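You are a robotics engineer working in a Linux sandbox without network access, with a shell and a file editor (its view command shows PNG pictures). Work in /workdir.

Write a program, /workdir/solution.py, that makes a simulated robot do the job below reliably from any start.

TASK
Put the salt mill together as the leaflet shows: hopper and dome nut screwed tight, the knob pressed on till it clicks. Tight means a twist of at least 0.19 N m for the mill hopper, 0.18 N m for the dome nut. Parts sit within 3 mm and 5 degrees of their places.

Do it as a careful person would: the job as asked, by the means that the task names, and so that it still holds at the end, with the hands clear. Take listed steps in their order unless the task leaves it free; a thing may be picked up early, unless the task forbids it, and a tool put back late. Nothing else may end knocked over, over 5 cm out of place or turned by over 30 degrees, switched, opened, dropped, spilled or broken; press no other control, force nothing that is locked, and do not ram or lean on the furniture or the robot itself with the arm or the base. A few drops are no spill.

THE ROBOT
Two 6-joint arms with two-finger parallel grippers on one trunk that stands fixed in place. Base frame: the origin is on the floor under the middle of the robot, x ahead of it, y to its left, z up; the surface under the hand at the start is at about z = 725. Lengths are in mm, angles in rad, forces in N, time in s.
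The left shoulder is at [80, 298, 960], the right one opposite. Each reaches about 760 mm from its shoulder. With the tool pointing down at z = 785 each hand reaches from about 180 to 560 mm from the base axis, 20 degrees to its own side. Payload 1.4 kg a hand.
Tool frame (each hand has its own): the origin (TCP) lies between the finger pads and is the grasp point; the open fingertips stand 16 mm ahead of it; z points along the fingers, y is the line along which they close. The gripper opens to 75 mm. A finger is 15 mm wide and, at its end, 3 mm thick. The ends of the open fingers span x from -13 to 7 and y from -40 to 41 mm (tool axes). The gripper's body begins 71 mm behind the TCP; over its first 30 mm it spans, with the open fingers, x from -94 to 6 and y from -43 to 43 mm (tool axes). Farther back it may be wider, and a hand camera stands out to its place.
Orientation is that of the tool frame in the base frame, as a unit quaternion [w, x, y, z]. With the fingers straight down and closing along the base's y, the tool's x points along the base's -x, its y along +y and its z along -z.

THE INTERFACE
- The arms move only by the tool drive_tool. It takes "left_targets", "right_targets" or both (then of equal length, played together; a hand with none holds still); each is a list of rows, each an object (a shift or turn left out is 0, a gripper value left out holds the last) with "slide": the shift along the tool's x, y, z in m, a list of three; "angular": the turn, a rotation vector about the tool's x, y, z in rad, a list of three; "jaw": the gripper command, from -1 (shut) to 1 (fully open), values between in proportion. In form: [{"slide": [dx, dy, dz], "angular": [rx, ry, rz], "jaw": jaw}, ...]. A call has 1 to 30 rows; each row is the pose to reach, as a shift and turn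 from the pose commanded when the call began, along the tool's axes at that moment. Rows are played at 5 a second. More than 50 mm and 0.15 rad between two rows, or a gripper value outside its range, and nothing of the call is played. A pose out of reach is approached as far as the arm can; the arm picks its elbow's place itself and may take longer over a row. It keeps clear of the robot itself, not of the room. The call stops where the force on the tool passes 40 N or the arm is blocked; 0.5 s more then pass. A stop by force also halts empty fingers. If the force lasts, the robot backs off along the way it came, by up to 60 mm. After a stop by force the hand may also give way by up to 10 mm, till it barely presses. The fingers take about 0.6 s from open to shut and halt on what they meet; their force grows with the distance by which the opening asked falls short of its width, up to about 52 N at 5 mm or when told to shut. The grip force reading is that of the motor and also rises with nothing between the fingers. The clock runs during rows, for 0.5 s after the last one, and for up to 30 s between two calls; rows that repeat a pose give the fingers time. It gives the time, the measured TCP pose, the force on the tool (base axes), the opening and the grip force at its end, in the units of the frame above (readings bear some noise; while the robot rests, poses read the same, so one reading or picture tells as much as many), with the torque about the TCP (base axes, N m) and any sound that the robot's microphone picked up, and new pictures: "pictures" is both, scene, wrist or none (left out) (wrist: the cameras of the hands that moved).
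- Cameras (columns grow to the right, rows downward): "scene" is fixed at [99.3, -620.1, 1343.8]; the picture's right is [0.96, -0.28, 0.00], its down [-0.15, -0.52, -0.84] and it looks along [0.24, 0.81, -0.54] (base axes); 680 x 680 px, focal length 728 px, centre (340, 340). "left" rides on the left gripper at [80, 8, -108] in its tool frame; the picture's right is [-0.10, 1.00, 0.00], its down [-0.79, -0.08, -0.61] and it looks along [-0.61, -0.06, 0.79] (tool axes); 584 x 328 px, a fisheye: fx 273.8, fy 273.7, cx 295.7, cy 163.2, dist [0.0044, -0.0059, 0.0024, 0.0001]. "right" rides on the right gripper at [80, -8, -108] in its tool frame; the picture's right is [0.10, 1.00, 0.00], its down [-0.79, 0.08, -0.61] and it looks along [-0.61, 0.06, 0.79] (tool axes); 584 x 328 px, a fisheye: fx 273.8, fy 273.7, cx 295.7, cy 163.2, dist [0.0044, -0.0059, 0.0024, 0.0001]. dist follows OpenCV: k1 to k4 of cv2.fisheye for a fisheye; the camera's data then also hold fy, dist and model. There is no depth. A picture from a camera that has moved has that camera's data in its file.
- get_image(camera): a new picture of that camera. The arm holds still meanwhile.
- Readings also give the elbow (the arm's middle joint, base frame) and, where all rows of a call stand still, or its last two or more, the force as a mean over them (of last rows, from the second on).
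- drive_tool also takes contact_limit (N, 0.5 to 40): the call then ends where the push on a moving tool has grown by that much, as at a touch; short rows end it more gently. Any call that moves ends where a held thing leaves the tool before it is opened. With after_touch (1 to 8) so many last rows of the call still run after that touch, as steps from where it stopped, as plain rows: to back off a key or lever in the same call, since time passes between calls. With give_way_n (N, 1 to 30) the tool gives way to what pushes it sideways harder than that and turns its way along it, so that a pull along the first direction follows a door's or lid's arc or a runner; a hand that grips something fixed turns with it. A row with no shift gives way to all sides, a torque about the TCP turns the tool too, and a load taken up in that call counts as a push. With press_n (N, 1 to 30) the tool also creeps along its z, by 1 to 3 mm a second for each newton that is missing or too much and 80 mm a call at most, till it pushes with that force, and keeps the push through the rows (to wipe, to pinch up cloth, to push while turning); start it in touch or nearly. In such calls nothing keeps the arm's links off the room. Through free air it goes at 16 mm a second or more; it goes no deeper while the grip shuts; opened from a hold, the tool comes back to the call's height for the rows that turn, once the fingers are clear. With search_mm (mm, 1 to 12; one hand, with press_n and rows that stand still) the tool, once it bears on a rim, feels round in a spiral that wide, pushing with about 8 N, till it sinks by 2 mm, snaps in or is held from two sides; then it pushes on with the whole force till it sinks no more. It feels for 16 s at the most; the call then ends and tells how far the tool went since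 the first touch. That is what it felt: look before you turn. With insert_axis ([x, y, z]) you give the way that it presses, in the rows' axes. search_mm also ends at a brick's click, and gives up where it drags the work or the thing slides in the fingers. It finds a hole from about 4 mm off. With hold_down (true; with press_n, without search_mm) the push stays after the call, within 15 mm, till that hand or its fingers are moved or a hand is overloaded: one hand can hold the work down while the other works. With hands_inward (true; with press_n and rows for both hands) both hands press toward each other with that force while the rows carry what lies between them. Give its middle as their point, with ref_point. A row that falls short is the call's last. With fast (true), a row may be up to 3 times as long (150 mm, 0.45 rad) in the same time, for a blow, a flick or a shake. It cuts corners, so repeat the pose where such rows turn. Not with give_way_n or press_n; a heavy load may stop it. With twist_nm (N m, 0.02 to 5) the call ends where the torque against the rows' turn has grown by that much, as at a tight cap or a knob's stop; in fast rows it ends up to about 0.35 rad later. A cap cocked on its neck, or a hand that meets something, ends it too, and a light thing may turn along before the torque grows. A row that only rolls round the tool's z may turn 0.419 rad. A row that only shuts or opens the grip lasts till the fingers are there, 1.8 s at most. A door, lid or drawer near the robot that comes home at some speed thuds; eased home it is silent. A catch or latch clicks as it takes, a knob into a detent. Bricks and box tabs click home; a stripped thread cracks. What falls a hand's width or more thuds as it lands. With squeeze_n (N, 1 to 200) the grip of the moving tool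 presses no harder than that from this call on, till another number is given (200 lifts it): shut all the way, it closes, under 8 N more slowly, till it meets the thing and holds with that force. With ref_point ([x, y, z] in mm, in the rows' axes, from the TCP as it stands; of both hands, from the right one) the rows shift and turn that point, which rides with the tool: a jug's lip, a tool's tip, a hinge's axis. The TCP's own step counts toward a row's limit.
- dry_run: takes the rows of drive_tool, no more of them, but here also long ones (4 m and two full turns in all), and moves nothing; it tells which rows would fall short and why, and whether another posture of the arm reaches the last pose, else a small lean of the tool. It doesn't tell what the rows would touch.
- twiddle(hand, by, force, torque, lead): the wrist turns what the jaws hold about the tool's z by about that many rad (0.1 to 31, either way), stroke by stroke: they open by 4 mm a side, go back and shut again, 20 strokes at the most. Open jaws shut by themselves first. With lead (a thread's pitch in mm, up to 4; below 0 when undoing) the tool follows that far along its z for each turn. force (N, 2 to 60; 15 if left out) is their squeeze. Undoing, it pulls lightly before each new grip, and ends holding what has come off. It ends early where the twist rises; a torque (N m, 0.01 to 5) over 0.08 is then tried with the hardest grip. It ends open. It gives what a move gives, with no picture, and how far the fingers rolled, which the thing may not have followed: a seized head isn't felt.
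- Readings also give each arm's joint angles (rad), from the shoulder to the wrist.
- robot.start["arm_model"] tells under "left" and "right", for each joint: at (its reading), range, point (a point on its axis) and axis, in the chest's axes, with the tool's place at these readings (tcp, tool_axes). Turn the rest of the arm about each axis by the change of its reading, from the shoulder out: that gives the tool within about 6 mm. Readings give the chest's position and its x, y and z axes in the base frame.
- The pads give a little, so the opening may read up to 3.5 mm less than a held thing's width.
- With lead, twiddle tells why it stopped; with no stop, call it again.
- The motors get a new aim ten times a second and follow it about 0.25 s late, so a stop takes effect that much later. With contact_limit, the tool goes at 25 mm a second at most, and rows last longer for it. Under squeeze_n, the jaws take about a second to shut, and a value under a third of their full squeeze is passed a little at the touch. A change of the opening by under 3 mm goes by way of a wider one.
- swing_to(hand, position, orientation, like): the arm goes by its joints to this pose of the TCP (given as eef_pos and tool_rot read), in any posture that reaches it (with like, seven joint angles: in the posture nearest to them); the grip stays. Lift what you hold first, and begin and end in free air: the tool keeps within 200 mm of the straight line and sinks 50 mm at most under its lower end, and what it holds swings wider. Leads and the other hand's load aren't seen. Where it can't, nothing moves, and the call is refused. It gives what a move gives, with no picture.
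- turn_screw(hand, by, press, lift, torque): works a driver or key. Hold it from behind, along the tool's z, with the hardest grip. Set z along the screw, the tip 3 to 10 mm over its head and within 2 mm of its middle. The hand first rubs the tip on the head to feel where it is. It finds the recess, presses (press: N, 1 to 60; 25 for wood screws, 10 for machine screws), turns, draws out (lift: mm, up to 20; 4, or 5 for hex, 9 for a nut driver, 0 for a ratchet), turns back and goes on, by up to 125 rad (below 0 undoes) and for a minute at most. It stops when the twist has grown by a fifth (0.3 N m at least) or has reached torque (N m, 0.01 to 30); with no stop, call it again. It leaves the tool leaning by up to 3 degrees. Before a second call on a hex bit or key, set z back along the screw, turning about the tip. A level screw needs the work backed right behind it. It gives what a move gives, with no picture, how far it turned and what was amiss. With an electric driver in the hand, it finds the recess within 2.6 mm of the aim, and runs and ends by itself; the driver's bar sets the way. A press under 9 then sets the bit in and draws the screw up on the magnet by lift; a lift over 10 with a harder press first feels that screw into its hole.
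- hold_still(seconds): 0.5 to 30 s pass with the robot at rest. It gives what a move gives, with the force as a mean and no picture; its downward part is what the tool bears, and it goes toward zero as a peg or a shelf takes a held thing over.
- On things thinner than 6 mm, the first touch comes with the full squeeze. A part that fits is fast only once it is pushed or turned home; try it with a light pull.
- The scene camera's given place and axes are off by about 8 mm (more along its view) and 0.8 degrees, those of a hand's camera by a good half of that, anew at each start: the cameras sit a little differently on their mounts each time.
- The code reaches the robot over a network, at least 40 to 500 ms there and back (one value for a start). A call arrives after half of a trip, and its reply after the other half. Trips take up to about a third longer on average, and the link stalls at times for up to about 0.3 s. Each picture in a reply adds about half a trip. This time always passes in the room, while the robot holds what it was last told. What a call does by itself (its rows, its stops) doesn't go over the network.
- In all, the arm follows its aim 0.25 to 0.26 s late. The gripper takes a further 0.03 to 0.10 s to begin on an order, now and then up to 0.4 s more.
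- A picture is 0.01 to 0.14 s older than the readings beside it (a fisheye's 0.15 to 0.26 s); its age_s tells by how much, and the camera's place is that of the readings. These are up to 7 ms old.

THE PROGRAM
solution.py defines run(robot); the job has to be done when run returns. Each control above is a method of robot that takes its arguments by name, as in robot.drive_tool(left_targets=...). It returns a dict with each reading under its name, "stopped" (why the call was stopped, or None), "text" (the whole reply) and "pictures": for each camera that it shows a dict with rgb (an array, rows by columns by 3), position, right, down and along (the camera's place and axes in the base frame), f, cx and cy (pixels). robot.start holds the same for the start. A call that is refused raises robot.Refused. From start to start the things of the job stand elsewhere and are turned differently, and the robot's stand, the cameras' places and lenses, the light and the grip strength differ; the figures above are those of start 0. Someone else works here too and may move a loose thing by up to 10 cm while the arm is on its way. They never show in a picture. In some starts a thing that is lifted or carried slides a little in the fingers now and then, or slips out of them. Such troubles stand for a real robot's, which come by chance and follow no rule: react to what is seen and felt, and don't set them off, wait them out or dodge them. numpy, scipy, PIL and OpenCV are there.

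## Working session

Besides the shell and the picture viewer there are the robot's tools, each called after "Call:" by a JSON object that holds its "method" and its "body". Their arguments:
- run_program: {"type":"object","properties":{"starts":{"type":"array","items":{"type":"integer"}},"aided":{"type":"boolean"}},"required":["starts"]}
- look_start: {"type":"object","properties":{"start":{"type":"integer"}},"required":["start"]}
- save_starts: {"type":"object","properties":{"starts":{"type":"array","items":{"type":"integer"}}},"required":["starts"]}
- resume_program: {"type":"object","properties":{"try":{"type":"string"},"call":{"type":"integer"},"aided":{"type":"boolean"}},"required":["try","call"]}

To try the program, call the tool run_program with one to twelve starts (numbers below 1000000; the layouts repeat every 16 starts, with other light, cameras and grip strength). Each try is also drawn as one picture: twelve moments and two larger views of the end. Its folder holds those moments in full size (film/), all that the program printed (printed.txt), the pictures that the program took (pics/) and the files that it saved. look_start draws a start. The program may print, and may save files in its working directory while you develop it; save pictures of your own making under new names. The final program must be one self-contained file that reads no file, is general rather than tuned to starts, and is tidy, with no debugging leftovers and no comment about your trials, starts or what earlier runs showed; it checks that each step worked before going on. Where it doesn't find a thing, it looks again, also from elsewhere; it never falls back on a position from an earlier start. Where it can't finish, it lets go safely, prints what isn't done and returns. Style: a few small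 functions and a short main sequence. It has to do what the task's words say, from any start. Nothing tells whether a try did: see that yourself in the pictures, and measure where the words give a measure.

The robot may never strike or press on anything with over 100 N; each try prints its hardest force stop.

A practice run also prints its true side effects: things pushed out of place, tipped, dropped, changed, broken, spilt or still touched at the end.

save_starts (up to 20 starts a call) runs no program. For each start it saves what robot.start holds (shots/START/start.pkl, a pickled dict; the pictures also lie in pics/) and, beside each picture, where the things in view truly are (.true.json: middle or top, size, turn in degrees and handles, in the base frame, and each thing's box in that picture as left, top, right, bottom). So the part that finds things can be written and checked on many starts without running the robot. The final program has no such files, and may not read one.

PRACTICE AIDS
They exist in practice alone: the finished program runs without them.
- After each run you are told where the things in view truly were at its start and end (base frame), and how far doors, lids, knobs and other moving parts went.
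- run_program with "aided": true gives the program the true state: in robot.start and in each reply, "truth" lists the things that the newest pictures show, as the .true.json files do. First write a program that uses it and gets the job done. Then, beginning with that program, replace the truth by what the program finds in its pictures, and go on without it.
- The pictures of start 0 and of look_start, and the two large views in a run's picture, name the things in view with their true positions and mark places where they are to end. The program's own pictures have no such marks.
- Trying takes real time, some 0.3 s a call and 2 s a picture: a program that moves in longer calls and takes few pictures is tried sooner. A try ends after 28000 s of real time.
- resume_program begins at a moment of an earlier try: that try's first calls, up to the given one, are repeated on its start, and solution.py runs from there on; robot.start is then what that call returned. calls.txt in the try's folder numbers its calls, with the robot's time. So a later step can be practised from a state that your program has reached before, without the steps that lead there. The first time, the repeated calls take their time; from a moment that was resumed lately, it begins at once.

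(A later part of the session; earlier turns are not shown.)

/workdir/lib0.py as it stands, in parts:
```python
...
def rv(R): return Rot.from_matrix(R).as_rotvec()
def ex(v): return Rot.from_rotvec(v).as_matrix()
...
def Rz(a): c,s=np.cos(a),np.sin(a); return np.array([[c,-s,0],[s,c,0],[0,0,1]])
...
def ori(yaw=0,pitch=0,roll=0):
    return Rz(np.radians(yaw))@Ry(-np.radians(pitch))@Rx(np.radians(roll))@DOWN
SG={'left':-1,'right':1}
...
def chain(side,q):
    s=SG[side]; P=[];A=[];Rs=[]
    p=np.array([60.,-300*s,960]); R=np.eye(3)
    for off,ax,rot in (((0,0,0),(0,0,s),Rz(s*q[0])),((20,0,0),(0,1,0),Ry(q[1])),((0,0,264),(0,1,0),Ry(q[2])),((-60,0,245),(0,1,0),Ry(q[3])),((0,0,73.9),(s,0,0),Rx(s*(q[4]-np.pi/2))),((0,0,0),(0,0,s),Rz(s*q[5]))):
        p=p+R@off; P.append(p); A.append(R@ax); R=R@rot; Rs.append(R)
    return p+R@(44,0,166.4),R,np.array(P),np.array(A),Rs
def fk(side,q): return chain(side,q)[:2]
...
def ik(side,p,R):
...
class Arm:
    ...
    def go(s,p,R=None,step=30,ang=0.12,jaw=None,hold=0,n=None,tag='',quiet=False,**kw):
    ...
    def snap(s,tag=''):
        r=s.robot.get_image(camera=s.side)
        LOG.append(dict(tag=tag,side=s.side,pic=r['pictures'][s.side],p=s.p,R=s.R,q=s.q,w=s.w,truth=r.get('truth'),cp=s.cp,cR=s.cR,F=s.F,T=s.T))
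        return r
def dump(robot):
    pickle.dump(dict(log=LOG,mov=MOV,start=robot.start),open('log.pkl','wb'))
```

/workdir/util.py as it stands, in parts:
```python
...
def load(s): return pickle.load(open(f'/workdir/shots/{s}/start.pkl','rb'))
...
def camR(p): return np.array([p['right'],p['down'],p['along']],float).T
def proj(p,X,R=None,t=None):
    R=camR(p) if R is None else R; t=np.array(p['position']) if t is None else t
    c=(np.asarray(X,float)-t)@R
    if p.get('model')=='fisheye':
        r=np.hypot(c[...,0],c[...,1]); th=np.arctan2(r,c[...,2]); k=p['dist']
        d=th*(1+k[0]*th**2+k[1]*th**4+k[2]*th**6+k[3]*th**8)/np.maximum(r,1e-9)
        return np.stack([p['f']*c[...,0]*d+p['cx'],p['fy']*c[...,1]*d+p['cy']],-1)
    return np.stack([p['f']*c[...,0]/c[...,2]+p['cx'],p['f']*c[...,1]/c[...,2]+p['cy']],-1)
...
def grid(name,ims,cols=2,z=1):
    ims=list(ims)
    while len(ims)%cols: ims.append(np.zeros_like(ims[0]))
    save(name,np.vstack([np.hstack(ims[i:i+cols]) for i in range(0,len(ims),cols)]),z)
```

View /workdir/v/a.png

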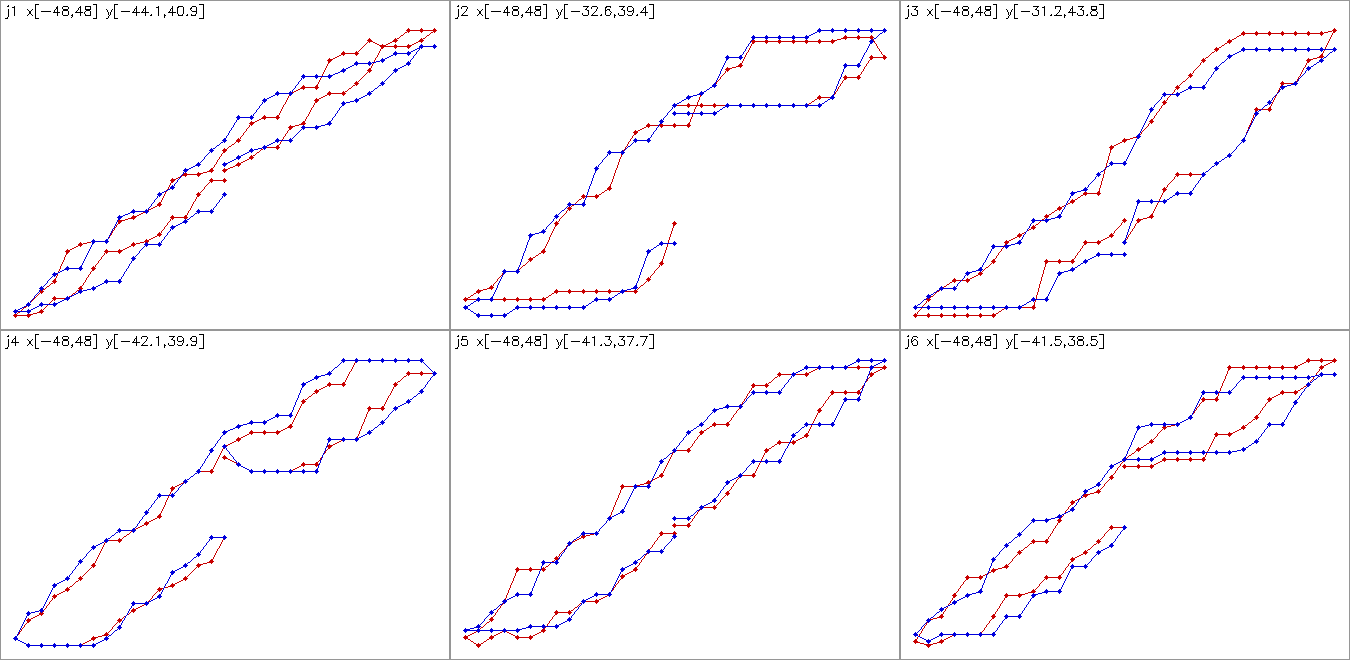

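```bash
cd /workdir; cat > e3.py <<'E'
def run(robot):
    R=Arm(robot,'right'); L=Arm(robot,'left')
    T={t['name']:t for t in robot.start['truth']}; B=np.array(T['salt mill base']['centre'])
    rng=np.random.default_rng(1)
    for A,O in ((R,L),(L,R)):
        s=SG[A.side]
        O.go([250,s*380,1020],ori(0,0),quiet=True)
        A.go([280,-s*150,1000],ori(0,0),quiet=True)
        n=0
        while n<36:
            p=np.array([rng.uniform(B[0]-230,B[0]-20),B[1]-s*rng.uniform(-60,170),rng.uniform(885,960)])
            az=np.degrees(np.arctan2(p[1]+300*s,p[0]-60))
            Q=ori(az*0.5+rng.uniform(-25,25),rng.uniform(-10,35),rng.uniform(-15,15))@Rz(rng.uniform(-.5,.5))
            q=ik(A.side,p,Q)
            if q is None or q[2]<0.6: continue
            _,_,P,_,Rs=chain(A.side,q)
            if max((P[4]+Rs[3]@[-100,0,0])[0],P[3][0]+10)>B[0]+50 or (p+Q@[80,0,-108])[2]<920: continue
            A.go(p,Q,hold=2,quiet=True); A.snap('cal'); n+=1
        A.go([280,-s*150,1000],ori(0,0),quiet=True)
    L.go([250,380,1020],ori(0,0),quiet=True)
    R.go(B+[-30,-100,150],ori(30,20),jaw=-1)
    R.go([B[0]-0,B[1]-85,765],ori(30,20),hold=2); R.snap('push')
    for i in range(8):
        r=R.go(R.cp+[0,8,0],hold=2,contact_limit=20); r=R.snap('push')
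        print([(t['centre'],t['yaw'],t['tilt']) for t in r['truth'] if 'mill base' in t['name']])
    R.go(R.cp+[0,-30,0]); R.go(R.cp+[-60,0,120])
    dump(robot)
E
cat lib0.py e3.py > solution.py
```

```text
(no output)
```

Call:
{"method": "run_program", "body": {"starts": [0,3], "aided": true}}

```text
start 0: the program ran to its end; ended at 239 s after 172 calls; force stops 0; side effects: none; picture: runs/005_start0/film.png
truly, at the start (base frame, mm): mill drawer middle [287.0, 265.0, 746.0], turned -164.0 degrees; burr ring middle [379.0, 165.0, 735.0], turned -90.0 degrees; mill spindle middle [386.0, 281.0, 791.0], turned -80.0 degrees; hopper lid middle [465.0, -87.0, 737.0], turned -145.0 degrees; thrust collar middle [266.0, -101.0, 729.0], turned 71.0 degrees; mill crank middle [382.0, -79.0, 735.0], turned -107.0 degrees; mill hopper middle [303.0, 149.0, 752.0], turned 112.0 degrees; dome nut middle [294.0, 32.0, 735.0], turned -20.0 degrees; crank knob middle [505.0, -179.0, 742.0], turned -73.0 degrees; ale bottle middle [365.0, 390.0, 828.0], turned -104.0 degrees; ale bottle middle [470.0, 390.0, 828.0], turned -95.0 degrees; spindle rest middle [386.0, 281.0, 733.0], turned -80.0 degrees; ale bottle middle [365.0, 490.0, 828.0], turned -82.0 degrees; ale bottle middle [470.0, 490.0, 828.0], turned -70.0 degrees; handle end cap middle [280.0, 445.0, 734.0], turned -90.0 degrees; salt mill base middle [450.0, 55.0, 766.0], turned -90.0 degrees
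truly, at the end (base frame, mm): mill drawer middle [287.0, 265.0, 746.0], turned -164.0 degrees; burr ring middle [379.0, 165.0, 735.0], turned -90.0 degrees; mill spindle middle [386.0, 281.0, 791.0], turned -80.0 degrees; hopper lid middle [465.0, -87.0, 737.0], turned -145.0 degrees; thrust collar middle [266.0, -101.0, 729.0], turned 71.0 degrees; mill crank middle [382.0, -79.0, 735.0], turned -107.0 degrees; mill hopper middle [303.0, 149.0, 752.0], turned 112.0 degrees; dome nut middle [294.0, 32.0, 735.0], turned -20.0 degrees; crank knob middle [505.0, -179.0, 742.0], turned -73.0 degrees; salt mill base middle [450.0, 55.0, 766.0], turned -90.0 degrees; ale bottle middle [365.0, 390.0, 828.0], turned -104.0 degrees; leaflet middle [634.0, 41.0, 830.0], turned -93.0 degrees; ale bottle middle [365.0, 490.0, 828.0], turned -82.0 degrees; handle end cap middle [280.0, 445.0, 734.0], turned -90.0 degrees; ale bottle middle [470.0, 390.0, 828.0], turned -95.0 degrees; spindle rest middle [386.0, 281.0, 733.0], turned -80.0 degrees
right  t 218.9 cmd [420. -45. 916.] err [-7.4 -1.7  3.9] [0.44 0.92 0.25] F [-4.3 -3.8 -1.2] w 0.0 stop None
right  t 221.3 cmd [450. -30. 765.] err [-4.6  3.8  5.4] [0.63 0.37 0.04] F [-3.1 -1.4  1.5] w 0.0 stop None
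right  t 223.1 cmd [450. -22. 765.] err [0. 2. 8.] [ 1.05 -0.48  0.28] F [-5.2 -4.6  1.8] w 0.0 stop None
[([450.0, 55.0, 766.0], -90.0, 0)]
right  t 224.9 cmd [450. -14. 765.] err [1.1 1.  8. ] [ 0.92 -0.67  0.64] F [-6.5 -5.2  1.2] w 0.0 stop None
[([450.0, 55.0, 766.0], -90.0, 0)]
right  t 226.7 cmd [450.  -6. 765.] err [ 1.6 -3.   8.4] [ 0.36 -0.54  0.17] F [-7.3 -5.9  1.5] w 0.0 stop None
[([450.0, 55.0, 766.0], -90.0, 0)]
right  t 228.5 cmd [450.   2. 765.] err [  1.1 -10.8   8.6] [-0.84 -0.24 -0.27] F [-7.1 -6.   4. ] w 0.0 stop None
[([450.0, 55.0, 766.0], -90.0, 0)]
right  t 230.3 cmd [450.  10. 765.] err [  0.6 -18.7   8.9] [-2.35  0.21 -0.63] F [-6.9 -9.2  3.4] w 0.0 stop None
[([450.0, 55.0, 766.0], -90.0, 0)]
right  t 232.2 cmd [450.  18. 765.] err [  0.1 -26.5   9.2] [-3.67  0.6  -1.2 ] F [ -7.4 -10.9   4.5] w 0.0 stop None
[([450.0, 55.0, 766.0], -90.0, 0)]
right  t 234.0 cmd [450.  26. 765.] err [ -0.3 -34.3   9.4] [-5.02  0.96 -1.63] F [ -7.4 -14.1   4.9] w 0.0 stop None
[([450.0, 55.0, 766.0], -90.0, 0)]
right  t 235.9 cmd [450.  34. 765.] err [ -0.7 -42.3   9.8] [-6.58  1.64 -1.98] F [ -9.4 -14.3   5.4] w 0.0 stop None
[([450.0, 55.0, 766.0], -90.0, 0)]
right  t 237.2 cmd [450.   4. 765.] err [  1.6 -15.    5.9] [-3.93 -0.17 -1.98] F [3.6 1.8 2. ] w 0.0 stop None
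right  t 238.9 cmd [390.   4. 885.] err [ 7.3  3.3 -6.5] [ 0.46 -0.79  0.67] F [3.9 3.3 0.6] w 0.0 stop None

start 3: the program ran to its end; ended at 268 s after 172 calls; force stops 0; side effects: none; picture: runs/005_start3/film.png
truly, at the start (base frame, mm): mill drawer middle [377.0, 130.0, 746.0], turned -90.0 degrees; burr ring middle [521.0, 164.0, 735.0], turned -93.0 degrees; mill spindle middle [442.0, 223.0, 791.0], turned -79.0 degrees; hopper lid middle [363.0, -94.0, 737.0], turned -114.0 degrees; thrust collar middle [537.0, -201.0, 729.0], turned -24.0 degrees; mill crank middle [426.0, -209.0, 735.0], turned 19.0 degrees; mill hopper middle [354.0, 215.0, 752.0], turned 5.0 degrees; dome nut middle [304.0, 60.0, 735.0], turned -65.0 degrees; crank knob middle [326.0, -189.0, 742.0], turned -23.0 degrees; ale bottle middle [415.0, 440.0, 828.0], turned -82.0 degrees; handle end cap middle [330.0, 395.0, 734.0], turned -90.0 degrees; ale bottle middle [415.0, 340.0, 828.0], turned -104.0 degrees; ale bottle middle [520.0, 440.0, 828.0], turned -70.0 degrees; ale bottle middle [520.0, 340.0, 828.0], turned -95.0 degrees; caddy base middle [465.0, 615.0, 736.0], turned -90.0 degrees; salt mill base middle [500.0, 5.0, 766.0], turned -90.0 degrees
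truly, at the end (base frame, mm): mill drawer middle [377.0, 130.0, 746.0], turned -90.0 degrees; burr ring middle [521.0, 164.0, 735.0], turned -93.0 degrees; mill spindle middle [442.0, 223.0, 791.0], turned -79.0 degrees; hopper lid middle [363.0, -94.0, 737.0], turned -114.0 degrees; thrust collar middle [537.0, -201.0, 729.0], turned -24.0 degrees; mill crank middle [426.0, -209.0, 735.0], turned 19.0 degrees; mill hopper middle [354.0, 215.0, 752.0], turned 5.0 degrees; dome nut middle [304.0, 60.0, 735.0], turned -65.0 degrees; crank knob middle [326.0, -189.0, 742.0], turned -23.0 degrees; salt mill base middle [500.0, 5.0, 766.0], turned -90.0 degrees; leaflet middle [676.0, -2.0, 830.0], turned -92.0 degrees; ale bottle middle [415.0, 340.0, 828.0], turned -104.0 degrees; ale bottle middle [415.0, 440.0, 828.0], turned -82.0 degrees; handle end cap middle [330.0, 395.0, 734.0], turned -90.0 degrees; spindle rest middle [442.0, 223.0, 733.0], turned -79.0 degrees; ale bottle middle [520.0, 340.0, 828.0], turned -95.0 degrees
right  t 243.8 cmd [470. -95. 916.] err [-8.5 -2.7 -0.8] [-0.03  0.95 -0.55] F [-6.3 -3.7 -1.7] w 0.0 stop None
right  t 246.3 cmd [500. -80. 765.] err [-2.5  0.1  7.3] [ 0.43  0.1  -0.5 ] F [-2.  -0.6  2.1] w 0.0 stop None
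right  t 248.6 cmd [500. -72. 765.] err [-0.5 -1.8  9. ] [ 0.62 -0.48 -0.01] F [-8.2 -4.4  1.5] w 0.0 stop None
[([500.0, 5.0, 766.0], -90.0, 0)]
right  t 250.8 cmd [500. -64. 765.] err [ 1.4 -1.1  8.1] [ 0.61 -0.73  0.45] F [-7.5 -4.4  1.3] w 0.0 stop None
[([500.0, 5.0, 766.0], -90.0, 0)]
right  t 253.1 cmd [500. -56. 765.] err [ 2.3 -5.8  8.1] [-0.02 -0.76 -0.02] F [-7.8 -6.2  1.9] w 0.0 stop None
[([500.0, 5.0, 766.0], -90.0, 0)]
right  t 255.3 cmd [500. -48. 765.] err [  1.9 -13.4   8.4] [-1.2  -0.08 -0.57] F [-8.6 -7.6  2.9] w 0.0 stop None
[([500.0, 5.0, 766.0], -90.0, 0)]
right  t 257.4 cmd [500. -40. 765.] err [  1.3 -21.1   8.6] [-2.55  0.41 -1.13] F [-8.4 -8.4  3.7] w 0.0 stop None
[([500.0, 5.0, 766.0], -90.0, 0)]
right  t 259.7 cmd [500. -32. 765.] err [  0.9 -28.9   9. ] [-3.82  0.93 -1.56] F [ -9.1 -10.1   3.5] w 0.0 stop None
[([500.0, 5.0, 766.0], -90.0, 0)]
right  t 261.9 cmd [500. -24. 765.] err [  0.3 -36.5   9.4] [-4.82  1.04 -2.19] F [ -8.9 -11.6   4.9] w 0.0 stop None
[([500.0, 5.0, 766.0], -90.0, 0)]
right  t 264.1 cmd [500. -16. 765.] err [ -0.2 -44.2   9.9] [-6.37  1.72 -2.65] F [-10.1 -13.1   5.5] w 0.0 stop None
[([500.0, 5.0, 766.0], -90.0, 0)]
right  t 265.9 cmd [500. -46. 765.] err [  1.7 -15.7   8.9] [-3.74  0.14 -2.18] F [3.9 1.3 6.2] w 0.0 stop None
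right  t 267.8 cmd [440. -46. 885.] err [ 8.   0.2 -5.2] [ 0.17 -0.85  0.37] F [6.  3.  0.6] w 0.0 stop None
```

```bash
cd /workdir; cat > sfm.py <<'E'
import sys; from util import *; from lib0 import *
from scipy.optimize import least_squares
import scipy.sparse as sp
from scipy.sparse.linalg import spsolve
run=sys.argv[1]
D=pickle.load(open(f'runs/{run}/log.pkl','rb')); L=[e for e in D['log'] if e['tag']=='cal']
masks={}
for side in SG:
    S=np.array([e['pic']['rgb'].max(2) for e in L if e['side']==side]).astype(float)
    m=(np.percentile(S,80,axis=0)<105).astype(np.uint8); m=cv2.morphologyEx(m,cv2.MORPH_OPEN,np.ones((5,5)))
    masks[side]=1-cv2.dilate(m,np.ones((11,11)))
grid('a',[L[0]['pic']['rgb']*masks['right'][...,None],L[-1]['pic']['rgb']*masks['left'][...,None]])
sift=cv2.SIFT_create(contrastThreshold=0.015,enable_precise_upscale=True)
F=[]
for e in L:
    g=cv2.cvtColor(e['pic']['rgb'],cv2.COLOR_RGB2GRAY); k,d=sift.detectAndCompute(g,masks[e['side']]*255)
    d=np.sqrt(d/d.sum(1,keepdims=True)); uv=np.array([x.pt for x in k]); F.append((uv,d,ray(e['pic'],uv,np.eye(3))))
print(np.mean([len(f[0]) for f in F]))
par={}
def find(a):
    while par.setdefault(a,a)!=a: a=par[a]
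    return a
for i in range(len(L)):
  for j in range(i):
    S=F[i][1]@F[j][1].T; a=S.argmax(1); s2=np.sort(S,1)[:,-2:]; dd=np.sqrt(np.maximum(2-2*s2,0))
    ok=(dd[:,1]<0.72*dd[:,0])&(S.argmax(0)[a]==np.arange(len(a)))&(F[i][2][:,2]>0.4)&(F[j][2][a,2]>0.4); ii=np.nonzero(ok)[0]; jj=a[ii]
    if len(ii)<25: continue
    x=F[i][2][ii]; y=F[j][2][jj]
    E,m=cv2.findEssentialMat(x[:,:2]/x[:,2:],y[:,:2]/y[:,2:],np.eye(3),cv2.RANSAC,0.999,0.003)
    if m is None or m.sum()<20: continue
    for u,v in zip(ii[m.ravel()>0],jj[m.ravel()>0]): par[find((i,u))]=find((j,v))
tr={}
for a in list(par): tr.setdefault(find(a),[]).append(a)
tr=[t for t in tr.values() if len(t)>=4 and len({a[0] for a in t})==len(t)]
print('tracks',len(tr),sum(map(len,tr)))
Rs=np.array([camR(e['pic']) for e in L]); Rs=Rot.from_matrix(Rs).as_matrix(); ts=np.array([e['pic']['position'] for e in L]); R0=Rs.copy(); t0=ts.copy()
ci=np.array([a[0] for t in tr for a in t]); pi=np.array([k for k,t in enumerate(tr) for a in t]); uv=np.array([F[a[0]][0][a[1]] for t in tr for a in t]); pic=L[0]['pic']
d=np.einsum('nij,nj->ni',Rs[ci],ray(pic,uv,np.eye(3))); Pm=np.eye(3)-d[:,:,None]*d[:,None,:]
A=np.zeros((len(tr),3,3)); b=np.zeros((len(tr),3)); np.add.at(A,pi,Pm); np.add.at(b,pi,np.einsum('nij,nj->ni',Pm,ts[ci])); X=np.linalg.solve(A+1e-3*np.eye(3),(b+1e-3*np.array([500,0,725]))[...,None])[...,0]
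def pc(c): return proj(pic,c,np.eye(3),np.zeros(3))
def skew(v): return np.cross(np.eye(3)[None],v[:,None,:])
N=len(L)
for it in range(40):
    w_=X[pi]-ts[ci]; c=np.einsum('nji,nj->ni',Rs[ci],w_); r=pc(c)-uv
    Jc=np.stack([(pc(c+1e-3*e)-pc(c))/1e-3 for e in np.eye(3)],-1)@Rs[ci].transpose(0,2,1)
    sc=max(0.6,20*0.8**it); w=1/np.sqrt(1+(r**2).sum(1)/sc**2)
    if it>25: w*=(r**2).sum(1)<4
    Jb=np.concatenate([-Jc,Jc@skew(w_),Jc],2)*w[:,None,None]
    cols=np.concatenate([ci[:,None]*6+np.arange(6),6*N+pi[:,None]*3+np.arange(3)],1)
    J=sp.csr_matrix((Jb.ravel(),(np.repeat(np.arange(2*len(r)),9),np.repeat(cols,2,0).ravel())),shape=(2*len(r),6*N+3*len(X)))
    pw=np.r_[np.tile([1/30**2]*3+[1/0.3**2]*3,N),np.full(3*len(X),1e-5)]
    p0=np.r_[np.hstack([ts-t0,Rot.from_matrix(Rs@R0.transpose(0,2,1)).as_rotvec()]).ravel(),np.zeros(3*len(X))]
    dx=spsolve((J.T@J+sp.diags(pw)).tocsc(),-J.T@(r*w[:,None]).ravel()-pw*p0)
    dc=dx[:6*N].reshape(N,6); ts=ts+dc[:,:3]; Rs=ex(dc[:,3:])@Rs; X=X+dx[6*N:].reshape(-1,3)
e=np.hypot(*r.T); print('median',np.median(e),'inl',(e<2).mean(),'per cam',np.bincount(ci[e<2],minlength=N))
pickle.dump(dict(Rs=Rs,ts=ts,X=X,ci=ci,pi=pi,uv=uv,e=e),open(f'sfm_{run}.pkl','wb'))
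for k in range(0,N,6): print(L[k]['side'],ts[k]-t0[k],np.degrees(rv(Rs[k]@R0[k].T)))
E
time python3 sfm.py 005_start0; time python3 sfm.py 005_start3
```

```text
1113.1666666666667
tracks 2166 18869
median 0.3013293816283673 inl 0.9149398484286395 per cam [245 344 224 285 227 357 287 251 314 184 315 229 263 295 172 305 200 305 203 342 177 340 252 216 168 275 189 392 252 189 211 215 197 113 347 199 310 149  84 194 253 182 233 199 285 195 195 210 274
 169 213 234 258 156 170 118 184 201 169 338 420 212 269 218 320 362 304 260 179 274 221 173]
right [3.11 3.94 2.58] [-3.55 -0.15 -1.96]
right [-3.15  4.51 -3.31] [-1.74 -1.33 -1.16]
right [ 3.28  0.5  -3.81] [-3.56 -1.3  -1.09]
right [ 2.45 -1.8   3.23] [-4.57 -0.4  -1.71]
right [  1.79 -10.4    4.57] [-2.92 -0.25 -2.02]
right [-4.21  3.81  5.13] [-5.17 -0.92 -0.88]
left [ 0.64 -2.15  0.43] [ 2.48  1.1  -0.29]
left [-6.8  -2.74  0.16] [ 2.24  1.9  -0.49]
left [ 0.04 -0.16  1.81] [ 2.28  1.98 -0.95]
left [-2.23 -2.19  3.56] [ 2.99  2.59 -0.75]
left [ 5.57  9.67 -2.96] [ 4.26  2.08 -0.25]
left [-2.95 -0.68  2.66] [ 3.46  2.21 -0.07]
1100.6666666666667
tracks 2130 19108
median 0.30249899895115634 inl 0.9111366966715512 per cam [179 270 181 225 233 261 231 215 279 177 292 175 226 225 173 258 201 230 140 243 166 247 215 168 155 249 147 339 234 120 135 171  62 284 172 280 219 243 299 335 191 314 228 230 261 323 231 259 277
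 292 194 255 129 200 253 189 407 380 285 290 236 407 373 370 239 314 226 226 294 289 336 258]
right [-2.88  1.91  1.38] [-1.62  1.3   1.87]
right [-3.65 -2.08  2.  ] [-2.67  1.38  1.36]
right [-2.15 -1.53 -2.3 ] [-2.04  0.85  1.99]
right [1.61 0.54 0.35] [-1.88  0.42  1.89]
right [4.06 2.08 0.3 ] [-2.    0.55  1.19]
right [ 2.37  1.79 -0.54] [-1.47  0.84  2.34]
left [ 0.08 -2.5   0.78] [ 1.09 -0.69 -0.89]
left [-2.62 10.73 -5.3 ] [ 1.01 -0.93 -0.94]
left [-0.76 -0.01  4.25] [ 0.92 -0.49 -1.12]
left [0.16 1.88 1.37] [ 0.95 -0.53 -1.03]
left [ 1.21  7.18 -3.81] [ 1.22 -0.77 -0.8 ]
left [-4.58  7.37 -4.67] [ 1.24 -0.78 -1.21]
real	4m46.715s
user	6m16.814s
sys	0m9.023s

real	4m34.443s
user	6m8.626s
sys	0m6.331s
```

```bash
cd /workdir; cat > fit.py <<'E'
import sys; from util import *; from lib0 import *
from scipy.optimize import least_squares
CAM={'left':(np.array([80,8,-108.]),None),'right':(np.array([80,-8,-108.]),None)}
def mount(side):
    s=SG[side]; al=np.array([-80,8*s,104.]); al=np.array([-0.6083,0.0608*s,0.7914]); al/=np.linalg.norm(al)
    r=np.array([0.0995*s,0.995,0]); r-=al*(r@al); r/=np.linalg.norm(r)
    return np.array([79.4,-7.9*s,-107.4]),np.array([r,np.cross(al,r),al]).T
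def gtorque(side,q):
    p,R,P,A,Rs=chain(side,q)
    ms=[(1.47,P[1]+Rs[1]@[0,0,130]),(0.98,P[2]+Rs[2]@[-55,0,125]),(0.47,P[3]+Rs[3]@[-50,0,55]),(0.4,P[4]+Rs[4]@[0,0,0]),(0.65,P[5]+R@[5,0,75])]
    return np.array([sum(A[j]@np.cross((c-P[j])/1000,[0,0,-9.81*m]) for m,c in ms[max(j-1,0):]) for j in range(6)])
def camq(e):
    t,M=mount(e['side']); R=Rot.from_matrix(camR(e['pic'])).as_matrix()@M.T; return ik(e['side'],e['pic']['position']-R@t,R)
if __name__=='__main__':
 for run in sys.argv[1:]:
  D=pickle.load(open(f'runs/{run}/log.pkl','rb')); L=[e for e in D['log'] if e['tag']=='cal']; S=pickle.load(open(f'sfm_{run}.pkl','rb'))
  Q=np.array([camq(e) for e in L]); print('q check',1000*(Q-[e['q'] for e in L]).mean(0),1000*(Q-[e['q'] for e in L]).std(0))
  G=np.array([gtorque(e['side'],q) for e,q in zip(L,Q)]); dirs=np.array([np.clip((ik(e['side'],e['cp'],e['cR'])-q)/0.006,-1,1) for e,q in zip(L,Q)])
  print('G',G.mean(0),G.std(0))
  for mode in ('off','off+grav','off+grav+dir','off+grav+dir+gain'):
    def res(x,full=False):
        out=[]
        for k,e in enumerate(L):
            a=x[7:].reshape(2,-1)[int(e['side']=='left')]
            q=Q[k]+a[:6]/1000+('grav' in mode)*a[12:18]/1000*G[k]+('dir' in mode)*a[18:24]/1000*dirs[k]+('gain' in mode)*a[24:30]/1000*(Q[k]-[0.5,.5,1.2,1,1.57,0.3])
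            p,R=fk(e['side'],q); t,M=mount(e['side']); pc=p+R@(t+a[6:9]); Rc=R@ex(a[9:12]/1000)@M
            Rg=ex(x[3:6]/1000); ps=Rg@(S['ts'][k]-[300,0,1000])*(1+x[6]/1000)+[300,0,1000]+x[:3]
            out.append(np.r_[pc-ps,300*rv(Rc@(Rg@S['Rs'][k]).T)])
        if full: return np.array(out)
        return np.r_[np.ravel(out),x[7:]*np.tile([.005]*6+[.1]*3+[.05]*3+[.01]*18,2)]
    r=least_squares(res,np.zeros(67),loss='soft_l1',max_nfev=8); o=res(r.x,True)
    print(run,mode,'rms mm',o[:,:3].std(0),'deg',np.degrees(o[:,3:].std(0)/300),'gauge',r.x[:7])
    if mode!='off':
      for a in r.x[7:].reshape(2,-1): print('   off',a[:6],'cam',a[6:12],'grav',a[12:18],'dir',a[18:24],'gain',a[24:])
E
time python3 fit.py 005_start0 005_start3
```

```text
q check [-0.45  0.65  0.37 -0.05 -1.37  1.75] [1.63 2.88 1.67 1.86 1.4  1.94]
G [ 0.    7.53  5.43  0.46 -0.04  0.  ] [0.   1.98 0.26 0.28 0.08 0.  ]
005_start0 off rms mm [0.9  1.09 0.84] deg [0.23 0.28 0.2 ] gauge [ -5.41   5.29  -5.48   1.27   9.38 -41.82   5.19]
005_start0 off+grav rms mm [0.79 0.86 0.88] deg [0.26 0.17 0.21] gauge [ -7.47   5.32  -7.52   0.82   9.48 -45.66   5.99]
   off [16.53  6.35 -0.25  3.7  42.12 43.95] cam [ 2.33  8.61 -1.64  6.18  0.13 42.1 ] grav [-0.    0.49  4.31  3.36  0.25 -0.09] dir [-0.  0.  0. -0. -0. -0.] gain [ 0. -0.  0. -0. -0.  0.]
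   off [ -8.38   5.9    1.04  12.13   2.83 -34.05] cam [-2.98  1.78  2.38  3.88 -2.83 33.17] grav [ 0.    0.51  4.68  9.11  1.96 -0.15] dir [0. 0. 0. 0. 0. 0.] gain [0. 0. 0. 0. 0. 0.]
005_start0 off+grav+dir rms mm [0.84 0.82 0.85] deg [0.31 0.15 0.13] gauge [ -7.03   5.81  -8.49   2.73  13.44 -45.22   3.26]
   off [16.25  4.71 -0.26  2.12 39.69 42.71] cam [ 2.45  8.99 -1.14  3.34  1.88 40.83] grav [-0.    0.96  3.95  3.06 -0.61 -0.07] dir [-4.6  -2.08  2.05  0.79 -2.38 -1.07] gain [0. 0. 0. 0. 0. 0.]
   off [ -8.84   6.74   1.56  13.1    2.1  -34.27] cam [-3.63  1.76  2.13  4.49 -4.28 33.38] grav [-0.    0.99  4.68  8.81 -0.63 -0.13] dir [-3.37 -3.5  -1.13 -1.29 -2.08 -1.5 ] gain [0. 0. 0. 0. 0. 0.]
005_start0 off+grav+dir+gain rms mm [0.82 0.89 0.83] deg [0.32 0.16 0.13] gauge [ -6.64   5.81  -8.7    2.97  14.01 -45.09   3.42]
   off [14.49  3.86 -0.35  1.23 39.32 42.73] cam [ 2.35  8.55 -1.14  3.05  1.9  40.9 ] grav [-0.    1.17  3.94  3.89 -0.53 -0.04] dir [-4.82 -2.05  2.15  0.32 -2.43 -1.51] gain [ 6.04 -4.8  -1.64  3.18  2.12  2.03]
   off [ -9.11   4.35   1.57  13.24   1.92 -34.36] cam [-3.42  1.94  2.04  4.71 -3.79 33.45] grav [ 0.    1.46  4.24  7.63 -0.17 -0.14] dir [-3.35 -3.41 -1.2  -1.27 -2.2  -1.3 ] gain [-0.74 -4.86  0.47 -1.84  1.22 -1.09]
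q check [-1.01  0.14  0.39  0.43 -1.73  1.3 ] [0.98 0.93 2.35 2.56 1.2  2.56]
G [ 0.    8.47  5.48  0.5  -0.05  0.  ] [0.   1.64 0.24 0.27 0.08 0.  ]
005_start3 off rms mm [0.78 0.68 0.74] deg [0.32 0.17 0.2 ] gauge [ -2.09  -5.6   -1.88 -22.01   7.    -2.23  42.21]
005_start3 off+grav rms mm [0.84 0.84 0.93] deg [0.13 0.15 0.21] gauge [ -2.95  -4.87  -4.29 -13.75  10.67  -1.96  36.58]
   off [ -5.33   4.18  -0.39  10.62  21.37 -17.48] cam [  2.66  -2.96  -2.96   4.51   2.32 -16.81] grav [-0.    0.14  4.23  5.6   0.84 -0.14] dir [ 0. -0.  0. -0. -0. -0.] gain [ 0.  0.  0. -0.  0.  0.]
   off [23.8  -1.1  -0.13 -5.57  8.21  2.22] cam [ 1.76  5.33  2.23  4.93 -4.04 -2.91] grav [0.   0.87 1.33 3.71 3.63 0.06] dir [0. 0. 0. 0. 0. 0.] gain [0. 0. 0. 0. 0. 0.]
005_start3 off+grav+dir rms mm [0.75 0.88 0.67] deg [0.12 0.12 0.09] gauge [ -1.94  -7.97  -4.11 -31.72   8.66  -3.93  54.46]
   off [-14.13   5.76   0.59  32.54  41.39 -23.31] cam [  6.34  -4.23  -2.82  -1.44   2.48 -20.16] grav [ 0.    0.91  0.04 11.23  6.9  -0.95] dir [-1.68  0.32  1.28 -0.36 -2.29 -1.38] gain [-0.  0.  0.  0.  0.  0.]
   off [ 27.2    0.82  -3.57 -22.13  -0.68   4.41] cam [ 2.83  6.53  2.66  6.8  -0.39 -4.91] grav [ 0.    0.72  2.06  3.77  6.67 -0.24] dir [-2.7   0.    3.17  1.67 -1.68 -0.65] gain [0. 0. 0. 0. 0. 0.]
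005_start3 off+grav+dir+gain rms mm [0.68 0.84 0.65] deg [0.12 0.12 0.09] gauge [ -1.43  -8.13  -4.11 -30.97   9.26  -3.63  54.89]
   off [-13.52   5.56   1.33  30.35  40.65 -23.57] cam [  6.15  -4.71  -3.13  -1.61   1.34 -20.33] grav [ 0.    1.13 -0.15 14.75  3.75 -0.89] dir [-1.45  0.29  1.23 -0.56 -1.89 -1.78] gain [-5.64 -4.01 -0.69  5.39 -5.66  1.19]
   off [ 25.91  -3.42  -4.8  -17.95   0.22   4.09] cam [ 2.84  6.45  2.8   7.64 -0.75 -4.62] grav [-0.    1.53  0.79  1.86  2.1   0.06] dir [-2.83 -0.06  2.28  2.04 -1.28 -1.21] gain [ 2.41  0.78  9.07 -0.75 -4.52  2.8 ]
real	1m37.470s
user	1m43.134s
sys	0m0.328s
```

```bash
cd /workdir; cat > e4.py <<'E'
def settle(A,p,R,n=3):
    A.go(p,R,hold=1,quiet=True)
    for i in range(n):
        A.go(A.cp+0.9*(np.array(p)-A.p),ex(0.9*rv(R@A.R.T))@A.cR,quiet=True)
def run(robot):
    R=Arm(robot,'right'); L=Arm(robot,'left')
    T={t['name']:t for t in robot.start['truth']}; B=np.array(T['salt mill base']['centre']); B[2]=0
    R.go([250,-380,1020],ori(0,0),quiet=True)
    L.go([330,120,930],ori(-20,20))
    for p,o in (([-10,0,880],(-30,20)),([10,0,850],(-10,20)),([10,0,835],(-40,15)),([-20,0,850],(-20,45)),([-60,0,840],(-10,50))):
        L.go(B+p,ori(*o),hold=3); L.snap('base')
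    L.go(B+[0,0,850],ori(-30,20))
    settle(L,B+[-3,0,830],ori(-30,20)); L.snap('base')
    L.go(L.cp+[0,0,-22],hold=2); L.snap('pre')
    L.go(L.cp+[0,0,-25],contact_limit=4,step=4); L.snap('pre')
    L.go(L.cp,jaw=-1,hold=5); L.snap('grip')
    for i in range(7):
        r=L.go(L.cp+[0,0,10],hold=2); r=L.snap('lift')
        print([(t['centre'],t['yaw'],t['tilt']) for t in r['truth'] if 'mill base' in t['name']])
    L.go(L.cp+[0,0,-70],hold=2); L.go(L.cp,jaw=1,hold=3); L.go(L.cp+[-40,0,80])
    dump(robot)
E
cat lib0.py e4.py > solution.py
```

```text
(no output)
```

Call:
{"method": "run_program", "body": {"starts": [0], "aided": true}}

```text
start 0: the program ran to its end; ended at 48 s after 41 calls; force stops 0; side effects: none; picture: runs/006_start0/film.png
truly, at the start (base frame, mm): mill drawer middle [287.0, 265.0, 746.0], turned -164.0 degrees; burr ring middle [379.0, 165.0, 735.0], turned -90.0 degrees; mill spindle middle [386.0, 281.0, 791.0], turned -80.0 degrees; hopper lid middle [465.0, -87.0, 737.0], turned -145.0 degrees; thrust collar middle [266.0, -101.0, 729.0], turned 71.0 degrees; mill crank middle [382.0, -79.0, 735.0], turned -107.0 degrees; mill hopper middle [303.0, 149.0, 752.0], turned 112.0 degrees; dome nut middle [294.0, 32.0, 735.0], turned -20.0 degrees; crank knob middle [505.0, -179.0, 742.0], turned -73.0 degrees; ale bottle middle [365.0, 390.0, 828.0], turned -104.0 degrees; ale bottle middle [470.0, 390.0, 828.0], turned -95.0 degrees; spindle rest middle [386.0, 281.0, 733.0], turned -80.0 degrees; ale bottle middle [365.0, 490.0, 828.0], turned -82.0 degrees; ale bottle middle [470.0, 490.0, 828.0], turned -70.0 degrees; handle end cap middle [280.0, 445.0, 734.0], turned -90.0 degrees; salt mill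 base middle [450.0, 55.0, 766.0], turned -90.0 degrees
truly, at the end (base frame, mm): mill drawer middle [287.0, 265.0, 746.0], turned -164.0 degrees; burr ring middle [379.0, 165.0, 735.0], turned -90.0 degrees; mill spindle middle [386.0, 281.0, 791.0], turned -80.0 degrees; hopper lid middle [465.0, -87.0, 737.0], turned -145.0 degrees; thrust collar middle [266.0, -101.0, 729.0], turned 71.0 degrees; mill crank middle [382.0, -79.0, 735.0], turned -107.0 degrees; mill hopper middle [303.0, 149.0, 752.0], turned 112.0 degrees; dome nut middle [294.0, 32.0, 735.0], turned -20.0 degrees; salt mill base middle [429.0, 69.0, 766.0], turned -90.0 degrees; leaflet middle [634.0, 41.0, 830.0], turned -93.0 degrees; spindle rest middle [386.0, 281.0, 733.0], turned -80.0 degrees; ale bottle middle [365.0, 390.0, 828.0], turned -104.0 degrees; ale bottle middle [470.0, 390.0, 828.0], turned -95.0 degrees; serving bowl middle [685.0, -115.0, 1105.0], turned 90.0 degrees; linen tray middle [548.0, -437.0, 762.0], turned -90.0 degrees; potato middle [799.0, 94.0, 1072.0], turned 113.0 degrees
.] err [-8.3 -0.9  4.9] [-0.35  0.48 -1.02] F [-5.7  2.9 -0.3] w 75.2 stop None
left  t 12.2 cmd [460.  55. 835.] err [-1.2 -0.4  6.6] [-0.08 -0.97  0.42] F [-8.3  5.1  0. ] w 75.2 stop None
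left  t 15.1 cmd [430.  55. 850.] err [-0.3  0.9 -8.1] [ 0.75  1.7  -0.64] F [ 5.8 -2.3 -2.3] w 75.2 stop None
left  t 17.2 cmd [390.  55. 840.] err [-1.9  0.8 -7.1] [ 0.74  1.28 -0.85] F [ 4.2 -3.2 -1.8] w 75.2 stop None
left  t 19.7 cmd [450.  55. 850.] err [ 0.9 -0.7  6.2] [-0.67 -1.51  0.77] F [-7.1  3.4 -0.5] w 75.2 stop None
left  t 25.4 cmd [442.95  55.63 795.94] err [ 4.25 -1.93 21.46] [-0.56 -1.26  0.35] F [ 0.8 -0.2  8.9] w 75.0 stop None
left  t 27.6 cmd [442.95  55.63 770.94] err [ 4.55 -1.83 47.66] [-0.87 -1.19  0.16] F [-0.7  0.9  1.7] w 74.8 stop stopped in row 5 (left hand): the force on the tool changed by as much as was asked; the commanded pose now lies on the row's line, as far along as the tool got
left  t 30.1 cmd [442.95  55.63 770.94] err [ 2.75 -4.63 47.76] [-1.45 -0.8  -0.07] F [-1.   1.1  0.3] w 46.1 stop None
left  t 31.8 cmd [442.95  55.63 780.94] err [ 2.55 -4.73 38.46] [-1.45 -0.8  -0.07] F [-1.2  1.2 -2.5] w 46.1 stop None
[([450.0, 55.0, 766.0], -90.0, 0)]
left  t 33.5 cmd [442.95  55.63 790.94] err [ 2.05 -4.53 28.96] [-1.42 -0.69 -0.08] F [-5.5  3.1 -8.4] w 46.1 stop None
[([450.0, 55.0, 766.0], -90.0, 0)]
left  t 35.2 cmd [442.95  55.63 800.94] err [-6.45  1.67 19.36] [-0.09  1.6   0.03] F [ -5.1   3.1 -10.3] w 46.1 stop None
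[([440.0, 62.0, 766.0], -90.0, 0)]
left  t 36.9 cmd [442.95  55.63 810.94] err [-13.05   5.67   9.76] [1.03 3.11 0.15] F [ -3.6   2.9 -15.1] w 46.1 stop None
[([433.0, 66.0, 766.0], -90.0, 0)]
left  t 38.6 cmd [442.95  55.63 820.94] err [-19.35   9.77   1.56] [2.07 4.73 0.08] F [ -3.7   2.5 -13.9] w 46.1 stop None
[([426.0, 71.0, 767.0], -90.0, 1)]
left  t 40.3 cmd [442.95  55.63 830.94] err [-21.55  11.07  -3.94] [2.53 5.56 0.1 ] F [ -3.7   2.  -15.7] w 46.1 stop None
[([423.0, 73.0, 772.0], -90.0, 2)]
left  t 42.1 cmd [442.95  55.63 840.94] err [-20.25  10.07  -5.84] [2.74 5.87 0.14] F [ -2.7   2.2 -15.6] w 46.1 stop None
[([424.0, 72.0, 780.0], -90.0, 2)]
left  t 44.3 cmd [442.95  55.63 770.94] err [-16.35   7.77  46.96] [1.52 4.05 0.17] F [ 2.9 -2.2  6.2] w 46.1 stop None
left  t 46.4 cmd [442.95  55.63 770.94] err [ 4.15 -3.93 48.06] [-1.34 -1.06  0.3 ] F [ 2.5 -1.   2.1] w 75.1 stop None
left  t 47.8 cmd [402.95  55.63 850.94] err [ 7.95 -5.73 46.16] [-1.94 -2.02 -0.58] F [ 4.6 -1.9 -0.9] w 75.1 stop None
```

```bash
cd /workdir; python3 -c "
from util import *
d=pickle.load(open('runs/006_start0/log.pkl','rb'))['log']
sel=[0,2,3,4,6,8]
grid('a',[d[i]['pic']['rgb'][:280,130:450] for i in sel],3,1.6)
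"
```

```text
(no output)
```

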